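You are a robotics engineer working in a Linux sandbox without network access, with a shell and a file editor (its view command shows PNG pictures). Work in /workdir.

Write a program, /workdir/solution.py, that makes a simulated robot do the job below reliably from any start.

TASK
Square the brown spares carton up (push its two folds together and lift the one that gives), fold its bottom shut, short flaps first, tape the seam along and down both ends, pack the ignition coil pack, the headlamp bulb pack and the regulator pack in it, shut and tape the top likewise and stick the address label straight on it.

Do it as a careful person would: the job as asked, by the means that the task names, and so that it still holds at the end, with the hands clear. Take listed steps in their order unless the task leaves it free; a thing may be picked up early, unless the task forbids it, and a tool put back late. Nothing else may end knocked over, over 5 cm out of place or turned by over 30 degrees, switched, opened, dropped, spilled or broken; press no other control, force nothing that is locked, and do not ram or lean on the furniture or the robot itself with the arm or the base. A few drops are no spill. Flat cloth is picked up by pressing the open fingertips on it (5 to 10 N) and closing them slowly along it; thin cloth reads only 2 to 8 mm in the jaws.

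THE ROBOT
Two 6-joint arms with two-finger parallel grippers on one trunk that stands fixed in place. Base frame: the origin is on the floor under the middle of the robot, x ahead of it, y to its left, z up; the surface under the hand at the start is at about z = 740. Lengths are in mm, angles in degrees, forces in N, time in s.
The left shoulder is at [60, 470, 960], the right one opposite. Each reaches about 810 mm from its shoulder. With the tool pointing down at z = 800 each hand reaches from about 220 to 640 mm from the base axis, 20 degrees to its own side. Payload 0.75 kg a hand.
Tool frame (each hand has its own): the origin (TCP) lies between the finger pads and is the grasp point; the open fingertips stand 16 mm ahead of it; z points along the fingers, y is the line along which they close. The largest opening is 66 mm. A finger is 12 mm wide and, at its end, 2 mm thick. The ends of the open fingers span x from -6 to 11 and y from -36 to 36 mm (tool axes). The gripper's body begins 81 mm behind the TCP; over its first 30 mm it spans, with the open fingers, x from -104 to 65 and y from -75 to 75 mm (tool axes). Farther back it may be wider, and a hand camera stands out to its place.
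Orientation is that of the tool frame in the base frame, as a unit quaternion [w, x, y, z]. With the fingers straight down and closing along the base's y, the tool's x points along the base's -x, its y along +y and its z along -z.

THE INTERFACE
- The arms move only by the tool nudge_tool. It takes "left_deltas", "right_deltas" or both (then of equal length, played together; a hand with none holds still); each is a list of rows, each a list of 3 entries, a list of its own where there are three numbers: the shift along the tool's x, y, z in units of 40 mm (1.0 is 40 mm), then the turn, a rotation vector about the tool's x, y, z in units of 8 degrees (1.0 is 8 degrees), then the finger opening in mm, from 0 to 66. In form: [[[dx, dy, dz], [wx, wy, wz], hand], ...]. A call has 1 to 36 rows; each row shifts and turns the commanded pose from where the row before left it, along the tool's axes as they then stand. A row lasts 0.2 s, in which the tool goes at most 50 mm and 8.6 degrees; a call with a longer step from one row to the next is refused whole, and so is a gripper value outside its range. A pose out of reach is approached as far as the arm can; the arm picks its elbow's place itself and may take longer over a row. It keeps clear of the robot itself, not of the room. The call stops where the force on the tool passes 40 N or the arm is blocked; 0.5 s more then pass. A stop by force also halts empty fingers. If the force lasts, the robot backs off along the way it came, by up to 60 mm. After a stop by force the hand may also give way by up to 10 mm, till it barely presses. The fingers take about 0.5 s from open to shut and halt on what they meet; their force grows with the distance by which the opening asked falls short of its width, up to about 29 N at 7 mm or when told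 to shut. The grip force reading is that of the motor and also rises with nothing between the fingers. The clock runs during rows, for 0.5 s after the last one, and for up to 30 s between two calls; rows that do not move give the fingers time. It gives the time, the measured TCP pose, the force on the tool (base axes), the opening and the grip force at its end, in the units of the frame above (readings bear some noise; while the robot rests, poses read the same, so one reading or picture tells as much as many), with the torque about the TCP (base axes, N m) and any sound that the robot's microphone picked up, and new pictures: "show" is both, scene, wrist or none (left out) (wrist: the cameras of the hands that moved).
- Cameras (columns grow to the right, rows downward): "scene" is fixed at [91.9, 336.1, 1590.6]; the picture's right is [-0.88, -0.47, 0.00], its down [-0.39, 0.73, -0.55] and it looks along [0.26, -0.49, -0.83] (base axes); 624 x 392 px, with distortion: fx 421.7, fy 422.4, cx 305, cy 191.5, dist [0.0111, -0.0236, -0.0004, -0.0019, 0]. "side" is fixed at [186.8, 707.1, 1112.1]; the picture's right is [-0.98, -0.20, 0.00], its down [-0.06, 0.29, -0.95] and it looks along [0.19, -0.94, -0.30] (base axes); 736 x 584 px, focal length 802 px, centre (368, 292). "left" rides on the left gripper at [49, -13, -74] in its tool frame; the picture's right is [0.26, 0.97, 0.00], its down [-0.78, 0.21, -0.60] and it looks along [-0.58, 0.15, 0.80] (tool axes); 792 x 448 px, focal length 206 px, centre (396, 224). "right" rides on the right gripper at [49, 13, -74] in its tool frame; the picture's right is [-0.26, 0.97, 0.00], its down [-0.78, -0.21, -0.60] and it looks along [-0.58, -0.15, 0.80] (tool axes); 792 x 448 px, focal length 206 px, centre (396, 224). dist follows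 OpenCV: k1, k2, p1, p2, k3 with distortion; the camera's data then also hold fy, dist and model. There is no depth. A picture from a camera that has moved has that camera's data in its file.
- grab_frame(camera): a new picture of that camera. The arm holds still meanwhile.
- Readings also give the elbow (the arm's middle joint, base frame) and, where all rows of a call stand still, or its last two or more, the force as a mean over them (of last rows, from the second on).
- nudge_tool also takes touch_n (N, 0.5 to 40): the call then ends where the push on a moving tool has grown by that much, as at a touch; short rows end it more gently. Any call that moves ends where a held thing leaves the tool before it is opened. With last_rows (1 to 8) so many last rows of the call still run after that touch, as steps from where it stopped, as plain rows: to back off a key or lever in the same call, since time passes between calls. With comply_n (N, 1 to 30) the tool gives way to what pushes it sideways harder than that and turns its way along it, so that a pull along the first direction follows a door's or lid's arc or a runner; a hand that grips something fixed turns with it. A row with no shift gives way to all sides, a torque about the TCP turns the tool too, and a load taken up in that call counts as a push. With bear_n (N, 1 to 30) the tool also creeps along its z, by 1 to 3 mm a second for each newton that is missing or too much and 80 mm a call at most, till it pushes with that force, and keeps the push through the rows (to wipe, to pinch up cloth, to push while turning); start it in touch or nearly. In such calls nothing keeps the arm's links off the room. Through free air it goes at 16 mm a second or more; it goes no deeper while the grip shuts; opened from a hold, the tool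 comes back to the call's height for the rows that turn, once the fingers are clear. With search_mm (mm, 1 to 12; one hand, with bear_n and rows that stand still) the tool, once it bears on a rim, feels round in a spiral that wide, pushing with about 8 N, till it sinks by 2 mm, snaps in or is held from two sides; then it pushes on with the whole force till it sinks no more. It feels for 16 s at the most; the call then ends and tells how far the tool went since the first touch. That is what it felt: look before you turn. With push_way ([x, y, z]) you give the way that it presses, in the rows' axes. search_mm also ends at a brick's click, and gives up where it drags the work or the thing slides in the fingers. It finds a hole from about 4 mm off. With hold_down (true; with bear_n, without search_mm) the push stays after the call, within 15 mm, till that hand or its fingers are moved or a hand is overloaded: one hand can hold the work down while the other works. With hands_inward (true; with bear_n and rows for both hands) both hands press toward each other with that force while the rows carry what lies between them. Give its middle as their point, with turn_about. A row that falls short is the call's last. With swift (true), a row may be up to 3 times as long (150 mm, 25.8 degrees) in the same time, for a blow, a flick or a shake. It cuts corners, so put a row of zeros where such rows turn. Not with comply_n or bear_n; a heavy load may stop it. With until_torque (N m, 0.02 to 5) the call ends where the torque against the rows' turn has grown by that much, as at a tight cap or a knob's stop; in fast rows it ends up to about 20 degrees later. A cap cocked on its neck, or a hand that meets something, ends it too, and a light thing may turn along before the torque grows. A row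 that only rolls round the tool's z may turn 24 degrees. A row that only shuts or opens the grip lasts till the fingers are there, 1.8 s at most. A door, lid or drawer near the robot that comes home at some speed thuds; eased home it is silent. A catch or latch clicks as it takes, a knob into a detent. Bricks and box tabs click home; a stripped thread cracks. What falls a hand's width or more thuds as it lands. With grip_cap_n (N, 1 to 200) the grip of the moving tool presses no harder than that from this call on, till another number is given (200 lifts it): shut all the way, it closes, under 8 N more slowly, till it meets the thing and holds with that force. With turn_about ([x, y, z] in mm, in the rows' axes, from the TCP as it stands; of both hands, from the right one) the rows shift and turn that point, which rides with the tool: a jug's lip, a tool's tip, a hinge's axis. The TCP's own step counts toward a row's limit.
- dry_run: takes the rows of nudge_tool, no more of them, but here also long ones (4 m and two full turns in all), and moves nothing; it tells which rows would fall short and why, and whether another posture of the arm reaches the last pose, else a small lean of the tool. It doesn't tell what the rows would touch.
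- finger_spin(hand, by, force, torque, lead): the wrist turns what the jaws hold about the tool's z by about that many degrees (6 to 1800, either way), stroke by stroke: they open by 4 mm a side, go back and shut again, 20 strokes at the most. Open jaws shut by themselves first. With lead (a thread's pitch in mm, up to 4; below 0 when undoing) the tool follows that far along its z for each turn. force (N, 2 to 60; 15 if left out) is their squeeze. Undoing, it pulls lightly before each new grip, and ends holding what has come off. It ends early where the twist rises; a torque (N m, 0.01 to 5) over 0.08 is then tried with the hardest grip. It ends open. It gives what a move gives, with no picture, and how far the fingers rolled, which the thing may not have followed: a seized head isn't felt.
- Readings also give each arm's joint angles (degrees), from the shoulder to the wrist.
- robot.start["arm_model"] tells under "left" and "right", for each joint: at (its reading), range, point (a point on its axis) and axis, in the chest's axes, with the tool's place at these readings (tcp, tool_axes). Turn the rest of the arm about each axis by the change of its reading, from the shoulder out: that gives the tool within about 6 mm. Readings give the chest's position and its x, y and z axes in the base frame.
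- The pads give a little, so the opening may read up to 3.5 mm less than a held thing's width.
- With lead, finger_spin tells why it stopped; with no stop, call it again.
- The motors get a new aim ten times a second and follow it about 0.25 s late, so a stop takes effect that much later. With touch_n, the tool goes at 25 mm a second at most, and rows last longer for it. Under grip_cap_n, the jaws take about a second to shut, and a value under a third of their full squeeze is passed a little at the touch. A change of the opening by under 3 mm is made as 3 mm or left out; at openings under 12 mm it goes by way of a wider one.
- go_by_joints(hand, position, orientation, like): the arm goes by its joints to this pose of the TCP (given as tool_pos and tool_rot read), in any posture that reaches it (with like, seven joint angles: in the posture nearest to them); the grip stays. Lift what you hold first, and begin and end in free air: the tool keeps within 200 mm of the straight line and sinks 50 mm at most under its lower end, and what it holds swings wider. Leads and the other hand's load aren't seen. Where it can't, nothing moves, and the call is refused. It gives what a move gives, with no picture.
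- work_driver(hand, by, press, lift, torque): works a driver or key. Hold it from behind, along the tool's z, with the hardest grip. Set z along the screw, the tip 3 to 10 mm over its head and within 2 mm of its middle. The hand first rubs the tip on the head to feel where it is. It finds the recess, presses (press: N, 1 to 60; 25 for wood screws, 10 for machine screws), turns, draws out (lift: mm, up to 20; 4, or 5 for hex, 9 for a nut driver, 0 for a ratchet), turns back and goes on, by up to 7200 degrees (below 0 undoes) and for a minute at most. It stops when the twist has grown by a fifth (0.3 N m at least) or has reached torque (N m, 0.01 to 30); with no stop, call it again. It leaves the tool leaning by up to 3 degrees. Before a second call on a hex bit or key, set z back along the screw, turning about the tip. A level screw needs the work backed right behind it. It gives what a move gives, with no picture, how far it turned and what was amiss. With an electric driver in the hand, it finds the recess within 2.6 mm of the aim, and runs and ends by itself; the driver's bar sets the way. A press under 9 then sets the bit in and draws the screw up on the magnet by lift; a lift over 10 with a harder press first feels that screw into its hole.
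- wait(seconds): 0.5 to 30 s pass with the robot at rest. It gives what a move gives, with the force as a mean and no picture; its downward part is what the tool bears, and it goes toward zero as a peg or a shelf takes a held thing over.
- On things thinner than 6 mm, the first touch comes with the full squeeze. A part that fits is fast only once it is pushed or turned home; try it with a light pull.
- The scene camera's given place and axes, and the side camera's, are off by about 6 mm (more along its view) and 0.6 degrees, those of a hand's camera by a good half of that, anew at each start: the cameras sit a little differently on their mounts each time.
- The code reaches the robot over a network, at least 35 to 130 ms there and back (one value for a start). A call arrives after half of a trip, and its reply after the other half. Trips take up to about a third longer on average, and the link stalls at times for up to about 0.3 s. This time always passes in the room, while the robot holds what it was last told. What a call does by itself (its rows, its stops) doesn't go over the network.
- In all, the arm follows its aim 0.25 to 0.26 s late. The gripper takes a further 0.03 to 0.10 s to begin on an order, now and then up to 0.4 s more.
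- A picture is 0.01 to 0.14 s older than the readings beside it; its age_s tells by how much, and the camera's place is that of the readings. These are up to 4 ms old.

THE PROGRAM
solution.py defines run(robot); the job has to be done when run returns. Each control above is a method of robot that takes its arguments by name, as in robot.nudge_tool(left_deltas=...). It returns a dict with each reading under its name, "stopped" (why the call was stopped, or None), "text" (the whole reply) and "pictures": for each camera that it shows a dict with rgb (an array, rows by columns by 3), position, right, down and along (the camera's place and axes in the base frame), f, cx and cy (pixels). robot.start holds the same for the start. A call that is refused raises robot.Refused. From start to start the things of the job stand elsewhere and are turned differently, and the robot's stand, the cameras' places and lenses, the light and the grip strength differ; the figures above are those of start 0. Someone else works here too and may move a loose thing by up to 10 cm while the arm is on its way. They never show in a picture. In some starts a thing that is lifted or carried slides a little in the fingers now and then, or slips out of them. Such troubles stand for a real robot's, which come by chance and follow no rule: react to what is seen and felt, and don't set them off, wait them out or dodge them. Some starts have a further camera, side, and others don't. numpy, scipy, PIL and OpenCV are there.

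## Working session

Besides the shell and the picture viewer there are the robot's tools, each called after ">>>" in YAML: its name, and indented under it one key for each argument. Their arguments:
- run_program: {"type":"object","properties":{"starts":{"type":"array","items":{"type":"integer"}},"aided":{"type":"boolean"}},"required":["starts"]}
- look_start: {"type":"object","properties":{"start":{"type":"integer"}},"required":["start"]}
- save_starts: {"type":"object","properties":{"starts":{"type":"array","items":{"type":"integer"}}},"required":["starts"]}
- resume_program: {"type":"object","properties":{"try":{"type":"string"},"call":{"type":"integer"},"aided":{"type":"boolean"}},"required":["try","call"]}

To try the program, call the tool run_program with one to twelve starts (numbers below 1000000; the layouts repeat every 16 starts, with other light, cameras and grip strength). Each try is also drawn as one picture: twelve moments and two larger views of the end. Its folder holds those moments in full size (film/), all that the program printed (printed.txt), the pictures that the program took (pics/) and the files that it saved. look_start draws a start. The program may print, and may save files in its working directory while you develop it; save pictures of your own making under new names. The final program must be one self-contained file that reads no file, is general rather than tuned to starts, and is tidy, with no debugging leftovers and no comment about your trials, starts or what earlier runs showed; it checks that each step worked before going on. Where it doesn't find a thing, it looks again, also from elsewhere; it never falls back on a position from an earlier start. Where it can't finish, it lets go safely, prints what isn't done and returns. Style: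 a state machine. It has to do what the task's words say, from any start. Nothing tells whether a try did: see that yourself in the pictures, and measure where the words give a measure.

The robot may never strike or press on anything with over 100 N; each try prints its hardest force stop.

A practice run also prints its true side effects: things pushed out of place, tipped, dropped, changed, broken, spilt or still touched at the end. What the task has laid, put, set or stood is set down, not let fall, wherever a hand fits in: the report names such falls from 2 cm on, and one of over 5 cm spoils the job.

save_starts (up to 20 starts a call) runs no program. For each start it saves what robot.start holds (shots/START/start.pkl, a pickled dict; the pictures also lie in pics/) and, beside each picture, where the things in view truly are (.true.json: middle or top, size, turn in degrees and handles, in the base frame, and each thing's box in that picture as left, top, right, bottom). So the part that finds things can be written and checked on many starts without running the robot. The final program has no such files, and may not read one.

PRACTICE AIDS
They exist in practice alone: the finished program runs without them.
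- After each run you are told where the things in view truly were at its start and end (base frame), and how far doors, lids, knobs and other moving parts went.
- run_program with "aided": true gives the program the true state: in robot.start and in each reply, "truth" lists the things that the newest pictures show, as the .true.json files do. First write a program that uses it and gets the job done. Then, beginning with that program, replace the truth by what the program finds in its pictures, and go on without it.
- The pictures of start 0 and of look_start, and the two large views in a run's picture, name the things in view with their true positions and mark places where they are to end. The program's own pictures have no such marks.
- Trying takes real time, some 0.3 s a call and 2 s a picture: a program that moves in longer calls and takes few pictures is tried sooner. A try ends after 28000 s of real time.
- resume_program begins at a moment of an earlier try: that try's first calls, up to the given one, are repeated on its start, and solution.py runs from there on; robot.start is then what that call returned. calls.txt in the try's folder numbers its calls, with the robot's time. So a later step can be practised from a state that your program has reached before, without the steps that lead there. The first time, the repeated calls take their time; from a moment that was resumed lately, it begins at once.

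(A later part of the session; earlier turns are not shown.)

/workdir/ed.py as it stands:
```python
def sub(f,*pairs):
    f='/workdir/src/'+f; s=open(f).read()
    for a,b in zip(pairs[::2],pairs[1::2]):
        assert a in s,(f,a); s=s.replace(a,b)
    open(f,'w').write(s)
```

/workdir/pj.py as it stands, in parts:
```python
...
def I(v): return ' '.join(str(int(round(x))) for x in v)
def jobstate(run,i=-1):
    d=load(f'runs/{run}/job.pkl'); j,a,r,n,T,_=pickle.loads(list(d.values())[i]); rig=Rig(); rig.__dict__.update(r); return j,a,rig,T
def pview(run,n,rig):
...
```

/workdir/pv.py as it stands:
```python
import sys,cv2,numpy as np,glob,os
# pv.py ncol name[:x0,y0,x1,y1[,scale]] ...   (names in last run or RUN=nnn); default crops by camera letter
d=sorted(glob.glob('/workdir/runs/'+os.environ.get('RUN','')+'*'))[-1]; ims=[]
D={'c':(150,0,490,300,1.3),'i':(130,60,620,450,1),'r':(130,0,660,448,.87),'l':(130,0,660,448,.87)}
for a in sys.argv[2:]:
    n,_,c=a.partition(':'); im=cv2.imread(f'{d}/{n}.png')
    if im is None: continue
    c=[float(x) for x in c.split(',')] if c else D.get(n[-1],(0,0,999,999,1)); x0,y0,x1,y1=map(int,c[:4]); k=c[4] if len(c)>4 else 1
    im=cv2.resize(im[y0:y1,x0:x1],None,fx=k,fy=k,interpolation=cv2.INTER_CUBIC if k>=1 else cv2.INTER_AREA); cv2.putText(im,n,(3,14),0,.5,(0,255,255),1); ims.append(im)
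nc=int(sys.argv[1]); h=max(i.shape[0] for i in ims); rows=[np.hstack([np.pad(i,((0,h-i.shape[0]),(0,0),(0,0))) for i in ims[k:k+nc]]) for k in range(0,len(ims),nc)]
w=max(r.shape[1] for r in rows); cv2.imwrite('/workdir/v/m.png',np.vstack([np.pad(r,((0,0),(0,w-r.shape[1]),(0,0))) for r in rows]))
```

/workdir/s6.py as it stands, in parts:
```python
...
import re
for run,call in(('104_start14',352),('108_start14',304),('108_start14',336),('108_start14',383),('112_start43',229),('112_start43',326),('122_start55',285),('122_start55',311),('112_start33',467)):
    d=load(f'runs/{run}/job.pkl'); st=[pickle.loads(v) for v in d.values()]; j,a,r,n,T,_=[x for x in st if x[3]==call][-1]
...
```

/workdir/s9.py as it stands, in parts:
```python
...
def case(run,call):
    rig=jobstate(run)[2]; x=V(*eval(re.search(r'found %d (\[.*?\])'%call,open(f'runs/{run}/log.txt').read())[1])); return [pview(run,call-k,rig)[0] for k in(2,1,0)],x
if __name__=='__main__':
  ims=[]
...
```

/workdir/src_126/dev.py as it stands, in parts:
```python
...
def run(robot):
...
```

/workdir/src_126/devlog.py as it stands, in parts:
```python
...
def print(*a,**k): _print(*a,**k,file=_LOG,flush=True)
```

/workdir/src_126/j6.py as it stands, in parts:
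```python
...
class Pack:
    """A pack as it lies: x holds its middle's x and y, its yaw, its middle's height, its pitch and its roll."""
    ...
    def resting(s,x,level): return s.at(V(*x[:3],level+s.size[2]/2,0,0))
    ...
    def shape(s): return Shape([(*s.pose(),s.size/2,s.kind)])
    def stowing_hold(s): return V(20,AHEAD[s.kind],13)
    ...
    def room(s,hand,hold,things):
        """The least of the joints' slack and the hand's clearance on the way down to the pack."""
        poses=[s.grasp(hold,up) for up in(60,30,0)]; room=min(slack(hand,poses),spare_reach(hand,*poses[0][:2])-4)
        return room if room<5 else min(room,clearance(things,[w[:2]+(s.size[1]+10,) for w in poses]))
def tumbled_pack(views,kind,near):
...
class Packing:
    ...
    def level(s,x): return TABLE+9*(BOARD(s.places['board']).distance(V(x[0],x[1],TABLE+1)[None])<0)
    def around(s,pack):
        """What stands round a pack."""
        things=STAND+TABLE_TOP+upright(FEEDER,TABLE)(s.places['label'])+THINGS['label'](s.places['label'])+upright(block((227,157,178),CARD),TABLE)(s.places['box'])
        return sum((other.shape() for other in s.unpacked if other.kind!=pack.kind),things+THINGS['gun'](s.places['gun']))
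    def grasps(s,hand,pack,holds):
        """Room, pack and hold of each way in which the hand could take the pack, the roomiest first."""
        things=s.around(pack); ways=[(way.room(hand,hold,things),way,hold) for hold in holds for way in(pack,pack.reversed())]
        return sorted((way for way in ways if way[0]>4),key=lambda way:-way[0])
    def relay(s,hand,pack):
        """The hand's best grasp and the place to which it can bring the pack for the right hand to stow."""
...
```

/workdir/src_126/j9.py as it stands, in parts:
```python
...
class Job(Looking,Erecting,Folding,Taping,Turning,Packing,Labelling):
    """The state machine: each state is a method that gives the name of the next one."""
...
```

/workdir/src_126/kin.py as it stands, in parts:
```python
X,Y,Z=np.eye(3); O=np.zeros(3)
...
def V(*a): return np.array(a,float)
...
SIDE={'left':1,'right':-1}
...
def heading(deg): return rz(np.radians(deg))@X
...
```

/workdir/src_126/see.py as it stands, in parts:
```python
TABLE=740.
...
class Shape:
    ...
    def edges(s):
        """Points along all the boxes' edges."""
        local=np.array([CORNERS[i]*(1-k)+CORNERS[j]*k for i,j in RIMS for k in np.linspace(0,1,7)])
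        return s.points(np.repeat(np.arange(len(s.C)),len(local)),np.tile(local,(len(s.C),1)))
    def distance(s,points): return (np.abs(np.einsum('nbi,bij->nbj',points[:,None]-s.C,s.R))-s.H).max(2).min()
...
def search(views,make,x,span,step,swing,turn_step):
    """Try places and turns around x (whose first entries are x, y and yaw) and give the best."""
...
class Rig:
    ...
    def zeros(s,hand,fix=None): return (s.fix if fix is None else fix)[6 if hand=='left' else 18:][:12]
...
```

```bash
cd /workdir; python3 - <<'EOF'
from ed import sub
sub('j6.py',"return room if room<5 else","return room if room<=4 else")
EOF
./mk.sh "" ""; cat > s16.py <<'EOF'
from pj import *
import pickle,re,sys,io,contextlib
from multiprocessing import Pool
RUNS=[f'122_start{n}' for n in (48,49,50,53,54,55)]+[f'126_start{n}' for n in (56,57,58,60,61,62,63,67)]+['112_start36','112_start43']
def load(run):
    call=int(re.search(r'== pack call (\d+)',open(f'runs/{run}/log.txt').read())[1])
    for v in pickle.load(open(f'runs/{run}/job.pkl','rb')).values():
        j,a,r,n,*_=pickle.loads(v)
        if n==call: break
    job=Job.__new__(Job); job.__dict__.update(j); job.unpacked=[Pack(*k) for k in job.unpacked]; return job
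def plan(job,pack):
    with contextlib.redirect_stdout(io.StringIO()):
        if job.grasps('right',pack,[pack.stowing_hold()]): return 'R',pack
        for h in SIDE:
            if p:=job.relay(h,pack): return h[0],p[2]
    return '-',None
def one(run):
    job=load(run); rng=np.random.default_rng(int(run[-2:])); out=[]; packs=sorted(job.unpacked,key=lambda p:p.kind); box0=job.places['box'].copy()
    for i,pack in enumerate(packs):
        job.unpacked=packs[i:]; job.places['box']=box0.copy(); k,goal=plan(job,pack); row=k+':'
        if goal is None: out.append(row); continue
        for base in (pack,goal,goal):
            for _ in range(200):
                job.places['box']=box0.copy()
                x=base.x[:3]+heading(rng.uniform(0,360))*rng.uniform(30,100); p=pack.resting(x,job.level(x)); e=p.shape().edges(); e[:,2]=np.maximum(e[:,2],TABLE+20)
                lv={job.level(q) for q in e}
                if len(lv)==1 and e[:,0].min()>262 and job.around(p).distance(e)>10: break
            else: row+='.'; continue
            k,_=plan(job,p)
            if k=='-':
                job.places['box']=box0-np.r_[21,70,np.zeros(6)]; k='M' if plan(job,p)[0]!='-' else f'X({I(p.x[:3])})'
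            row+=k
        out.append(row)
    return run[-2:]+' '+' '.join(out)
if __name__=='__main__':
    with Pool(2) as p:
        for l in p.imap(one,RUNS): print(l,flush=True)
EOF
export OMP_NUM_THREADS=1; time timeout 560 python3 s16.py
```

```text
48 l:lll R:lll R:RRl
49 l:llR l:lRl l:llr
50 l:lll R:lll l:lll
53 l:llR l:lRR l:lll
54 l:lll R:lll l:lRl
55 l:llR l:lll l:llR
56 l:llM R:lll l:llR
57 l:lX(582 -61 280)X(533 -9 280) R:lll l:lll
58 l:l.l l:RRl R:lRR
60 l:lrM R:X(367 82 -86)Rl l:RlR
61 l:lMX(580 -68 280) R:RRl R:lll
62 l:lRl l:lll l:lll
63 l:lRR l:lll l:lrR
67 l:lll l:lRR l:X(503 136 -89)lR
36 l:lRl l:lRR l:lRl
43 l:lRR R:lll l:lll
real	3m19.035s
user	6m22.019s
sys	0m0.145s
```

```bash
cd /workdir; cat > s17.py <<'EOF'
from s16 import *
for run,x in (('126_start60',(442,-52,0)),('126_start67',(381,-2,0)),('126_start57',(582,-61,280)),('126_start57',(533,-9,280)),('126_start61',(580,-68,280))):
    job=load(run); packs=sorted(job.unpacked,key=lambda p:p.kind); job.unpacked=packs; p=packs[0].resting(V(*x),TABLE); box0=job.places['box'].copy(); out=[]
    for d in (O,V(-21,-70,0),V(0,-70,0),V(-40,-100,0)):
        job.places['box']=box0+np.r_[d,np.zeros(5)]; k,g=plan(job,p); out.append(k+(I(g.x[:3]) if g else ''))
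    print(run,x,out)
EOF
python3 s17.py; cat src/j5.py | cut -c1-250
```

```text
126_start60 (442, -52, 0) ['-', 'R442 -52 0', 'R442 -52 0', 'R442 -52 0']
126_start67 (381, -2, 0) ['-', 'R381 -2 0', 'R381 -2 0', 'R381 -2 0']
126_start57 (582, -61, 280) ['-', '-', '-', '-']
126_start57 (533, -9, 280) ['-', '-', '-', '-']
126_start61 (580, -68, 280) ['-', '-', '-', '-']

def pad(x,z,roll=0,push=0,off=0,lift=0):
    """The right hand with its fingertips flat on a long wall, where they hold; the carton is rolled that far end over end."""
    d=heading(x[2]+90); up=turn(d,-roll)@Z; t=np.radians(10*np.cos(np.radians(roll))); R=frame(d*np.cos(t)-up*np.sin(t),up)
    return tip(V(x[0],x[1],z)-d*(80+off)-R[:,0]*2,R)+(66,d*push+Z*lift)
def pivot(x,z,push=0,off=0):
    """The shut left hand on the opposite wall, which turns on its fingertips."""
    d=heading(x[2]-90); return tip(V(x[0],x[1],z+10)-d*(82.5+off),tilted(d,45))+(0,d*push)
def on_side(hand,x,push=0,off=0,up=0):
    """Waypoint of a hand high on its long wall of the taped carton: the left one shut, the right one open."""
    rim=Rim(x,'bottom'); d=-rim.across*SIDE[hand]; R=tilted(heading(x[2]/2.5-60),42) if hand=='left' else tilted(d,35)
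    return tip(rim.at(-72-10*SIDE[hand],0,up-24)-d*(83.5+off),R)+(0 if hand=='left' else 66,d*push)
GRIP_HIGH,GRIP_LOW=845,813.5
class Turning:
    """Turning the carton onto its taped bottom."""
    def turning_place(s):
        """Where the carton is clear of the board and the level right hand is clear of the gun."""
        gun=THINGS['gun'](s.places['gun']); board=BOARD(s.places['board'])
        def room(x): return min(22,clearance(gun,[pad(x,z,roll,0,off) for z,roll in((GRIP_HIGH,0),(GRIP_LOW,180)) for off in(0,15,30)]),board.distance(footprint(x))-5)
        return max((V(380,y,0) for y in sorted(range(-220,-60,10),key=lambda y:abs(y+180))),key=room)
    def swing(s):
        """Take the carton between both hands and slide it round until each of them faces a long wall squarely."""
        A=s.arms; x=s.places['box']; old=x[:2]; goal=np.r_[s.turning_place()+Z*3,x[3:]]
        A.play({h:A.over(h,*on_side(h,x,0,15,100)[:2],960,66) for h in SIDE}); s.find_box(1); x=s.places['box']; s.tell()
        if norm(x[:2]-old)>25: return 'swing'
        A.both(*[[on_side(h,x,0,15,65)] for h in SIDE]); A.both(*[[on_side(h,x,0,15,35),on_side(h,x,0,15)] for h in SIDE],15)
        A.both(*[[on_side(h,x),on_side(h,x,5)] for h in SIDE],4,free=()); s.tell('w0',('scene','side'))
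        A.both(*[[on_side(h,x+(goal-x)*k,5) for k in np.linspace(0,1,16)] for h in SIDE],free=()); s.tell('w',('scene','side'))
        A.both(*[[on_side(h,goal),on_side(h,goal,0,15),on_side(h,goal,0,15,75)] for h in SIDE],12,free=()); x[:3]=s.turning_place(); return 'flip'
    def flip(s):
        """Press both long walls, lift the carton, roll it by half a turn and set it down."""
        A=s.arms; x=s.places['box']; goal=s.turning_place(); both=lambda z,roll,*w:(pivot(x,z,*w[:2]),pad(x,z,roll,*w))
        A.play({h:A.over(h,*w[:2],floor,66) for h,w,floor in zip(SIDE,both(975,0,0,30),(945,880))}); s.find_box(1); x=s.places['box']; s.tell('f0',('scene','side'))
        if norm(x[:2]-goal[:2])>25 or abs(x[2])>15: return 'swing'
        roll=[both(np.interp(k,(0,.25,.75,1),(GRIP_HIGH,920,920,GRIP_LOW+12)),np.interp(k,(.15,.85),(0,180)),9,0,.9) for k in np.linspace(0,1,36)]
        away=[both(GRIP_LOW-3,180,0,2),both(GRIP_LOW+5,180,0,25),both(975,180,0,50)]
        if slack('right',[w[1] for w in roll+away])<1: return 'swing'
        A.both(*zip(both(890,0,0,25),both(GRIP_HIGH,0,0,10)),20)
        A.both(*zip(both(GRIP_HIGH,0),both(GRIP_HIGH,0,9)),4,free=()); s.tell('f1',('scene','side'))
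        A.both(*zip(*roll),30,8,free=()); s.tell('f2',('scene','side'))
        A.both(*zip(both(GRIP_LOW-3,180,9,0,-2)),2,free=()); s.tell('f3',('scene','side'))
        A.both(*zip(*away),15,free=())
        s.end='top'; s.places['box']=V(*x[:3],90,0,0,0,0); s.then='pack'; return 'shift_box'
```

```bash
cd /workdir; RUN=126_start59 python3 pv.py 3 tr1c:200,30,460,290,1.4 tr1l:130,0,660,448,.8 tr1r:130,0,660,448,.8 tr2c:200,30,460,290,1.4 tr2l:130,0,660,448,.8 tr2r:130,0,660,448,.8; for f in runs/112_start*/log.txt runs/12[26]_start*/log.txt; do s=${f%/log.txt}; echo -n "${s##*start} "; awk '/^== /{p=($2=="short_flaps"); if($2=="crease_short"||$2=="recover")if(seen)exit; if(p)seen=1} p' $f | grep -E "found|U s[469]" | head -4 | sed -E 's/ +found [0-9]* (\[[^]]*\]).*/\1/; s/ +U s[469] l e (.*) f .* r e (.*) f .*/(\1|\2)/' | sed -E 's/\.[0-9]//g; s/,//g' | tr '\n' ' '; echo; done | awk 'NR>12'
```

```text
44 [358 -175 -46 81 4 1 3 5] (-9 -2 -1|5 -9 -2) (-9 -1 -5|5 -9 -2) (-9 -2 -1|5 -9 -3) 
45 [361 -176 -46 79 0 1 7 -4] (-9 -1 -1|5 -7 -1) (-11 -2 -3|6 -9 0) (-14 -2 4|8 -12 4) 
46 [358 -173 -47 79 0 1 7 0] (-6 -2 -1|5 -9 -1) (-6 -1 -4|4 -9 -1) (-6 -2 -1|5 -11 -1) 
47 [358 -172 -47 79 0 0 6 1] (-8 0 -2|5 -7 -2) (-9 -2 -4|5 -9 -2) (-11 -1 2|7 -11 1) 
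48 [364 -177 -46 80 0 0 7 2] (-8 -3 0|5 -9 -2) (-8 -2 -4|5 -10 -1) (-10 -3 1|6 -12 1) 
49 [361 -172 -46 80 0 -0 5 1] (-10 -2 -1|5 -7 -2) (-9 -3 -3|5 -9 -2) (-9 -3 -2|4 -7 -2) 
50 [361 -179 -46 80 0 0 6 4] (-7 -2 0|6 -7 -2) (-9 -2 -2|6 -10 -1) (-13 -3 4|10 -14 5) 
51 [358 -177 -46 80 -0 1 8 -2] (-8 -2 -1|5 -8 -2) (-7 -2 -4|5 -8 -2) (-8 -1 -2|4 -7 -3) 
52 [360 -166 -47 73 3 -0 6 -1] (-9 -3 1|5 -8 -2) (-12 -3 -2|7 -10 0) (-14 -4 5|8 -13 4) 
53 [363 -172 -47 80 -0 2 -1 -2] (-9 -3 -1|5 -7 -1) (-11 -2 -3|6 -9 -1) (-13 -4 3|8 -11 1) 
54 [356 -166 -46 78 -0 2 7 -2] (-8 -2 0|6 -8 -2) (-8 -2 -1|5 -8 -2) (-7 -3 0|4 -7 -3) 
55 [356 -173 -45 79 -4 1 5 -2] (-6 -3 -1|5 -10 -4) (-6 -3 -2|4 -9 -4) (-8 -2 -1|4 -9 -4) 
56 [353 -176 -46 78 0 1 9 4] (-7 -3 -1|5 -8 -2) (-9 -3 -3|6 -10 -1) (-12 -5 4|9 -14 3) 
57 [364 -177 -46 82 0 3 8 1] (-7 -3 0|6 -8 -1) (-7 -2 -4|5 -9 -2) (-7 -2 -3|5 -8 -1) 
58 [349 -217 -46 82 -2 -6 8 -3] (-8 -2 0|3 -4 -2) (-1 1 -10|-2 1 -2) 
59 [352 -171 -46 80 -1 -6 7 3] (-8 -2 -2|6 -9 -3) (-16 -4 -2|8 -13 -1) (-29 -7 8|13 -28 4) 
60 [353 -176 -45 80 2 0 8 -0] (-6 -3 1|6 -9 -1) (-7 -2 -5|6 -9 -1) (-9 0 -2|4 -9 -1) 
61 [362 -181 -45 80 -1 3 4 2] (-7 -4 0|5 -7 -2) (-10 -3 -4|4 -9 0) (-14 -4 4|5 -11 1) 
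62 [362 -173 -47 80 -0 3 10 -2] (-8 -1 1|4 -8 -2) (-8 -1 -1|5 -10 -2) (-6 -1 -1|3 -7 -2) 
63 [356 -174 -47 79 -0 1 8 2] (-7 -3 0|5 -8 -2) (-8 -3 -2|5 -10 -2) (-7 -3 0|4 -9 -1) 
64 [360 -173 -46 78 0 2 8 -1] (-9 -3 -1|5 -9 -2) (-9 -2 -5|5 -10 -3) (-11 -3 2|8 -14 -2) 
65 [358 -175 -46 79 0 0 8 4] (-8 -1 0|6 -8 -2) (-9 -1 -4|5 -10 -1) (-9 0 -1|4 -8 -2) 
66 [361 -174 -46 79 0 1 10 -3] (-9 -2 -5|5 -7 -3) (-13 -2 -5|6 -10 0) (-15 -4 2|8 -13 3) 
67 [359 -177 -47 80 3 2 4 5] (-7 -3 -1|6 -8 -2) (-7 -2 -3|5 -8 -2) (-7 -2 -1|5 -8 -2) 
```

View /workdir/v/m.png

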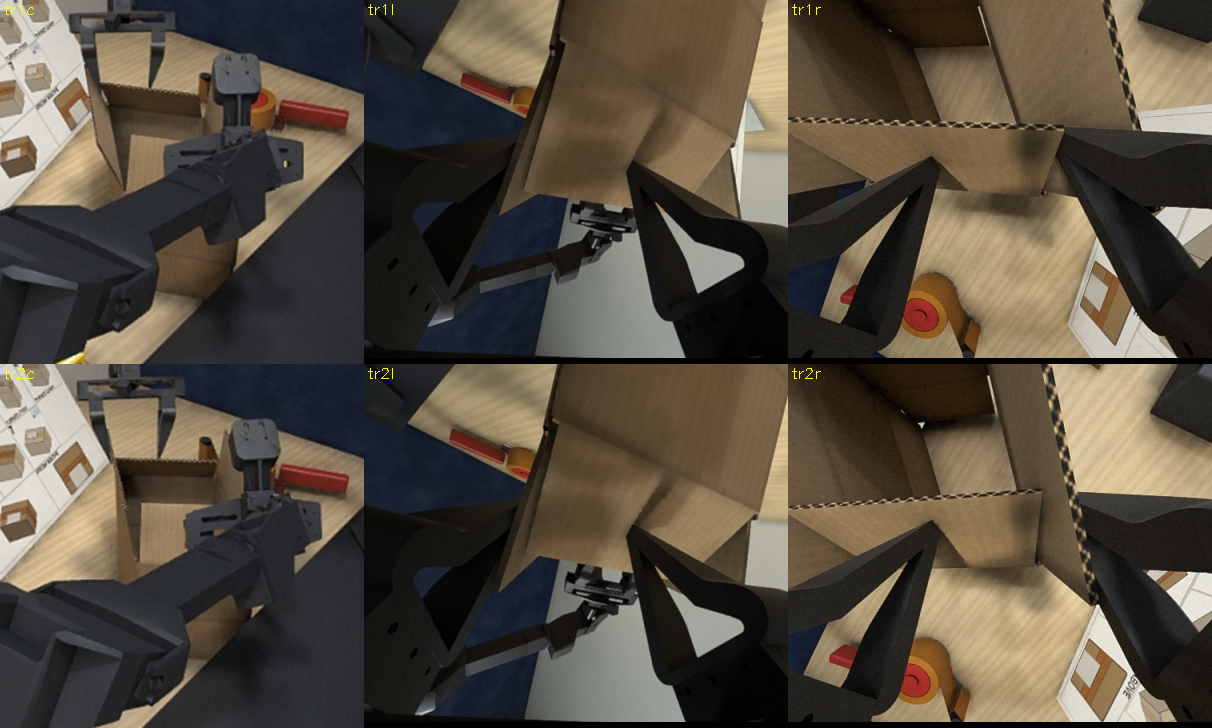

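```bash
cd /workdir && ls && wc -l src/* && cat mk.sh
```

```text
__pycache__
b.sh
cal.pkl
cal.py
ch.py
chk.py
crop.py
d1.py
d2.py
dev.py
ed.py
exp
f1.py
final.py
fitK.py
fitf.py
fitf2.py
fitk.py
fix0.pkl
fix10.pkl
fix5.pkl
hull.py
hull2.py
info.txt
k1.py
k2.py
k3.py
k4.py
k5.py
k6.py
last.sh
lay.pkl
lay.py
lay2.py
lg.sh
mk.sh
mock.py
mont.py
names.py
o1.py
o10.py
o11.py
o12.py
o13.py
o14.py
o15.py
o16.py
o17.py
o18.py
o19.py
o2.py
o20.py
o21.py
o22.py
o23.py
o24.py
o25.py
o3.py
o4.py
o5.py
o6.py
o7.py
o8.py
o9.py
ov.py
pdev.py
pics
pj.py
pretty.py
pv.py
reach.py
runs
s1.py
s10.py
s11.py
s12.py
s13.py
s14.py
s15.py
s16.py
s17.py
s2.py
s3.py
s4.py
s5.py
s6.py
s7.py
s8.py
s9.py
shots
sm.sh
solution.py
src
src_102
src_104
src_117
src_126
start0
t1.py
t10.py
t11.py
t12.py
t2.py
t3.py
t4.py
t5.py
t6.py
t7.py
t8.py
t9.py
tidy.py
tools_show.py
top.py
two.py
up.py
v
   121 src/arms.py
   133 src/arms0.py
    36 src/base0.py
    80 src/dev.py
     3 src/devlog.py
     7 src/head.py
    73 src/j1.py
   133 src/j2.py
   148 src/j3.py
   116 src/j4.py
    43 src/j5.py
   142 src/j6.py
    46 src/j7.py
    54 src/j9.py
    49 src/kin.py
   262 src/see.py
  1446 total
#!/bin/bash
# mk.sh "until states" "patch code"
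cd /workdir; cat src/{head,devlog,kin,see,arms}.py src/j?.py exp/tr.py src/dev.py > solution.py
printf 'UNTIL="%s".split()\nPATCH="""%s"""\n' "$1" "$2" >> solution.py; python3 -m py_compile solution.py
```

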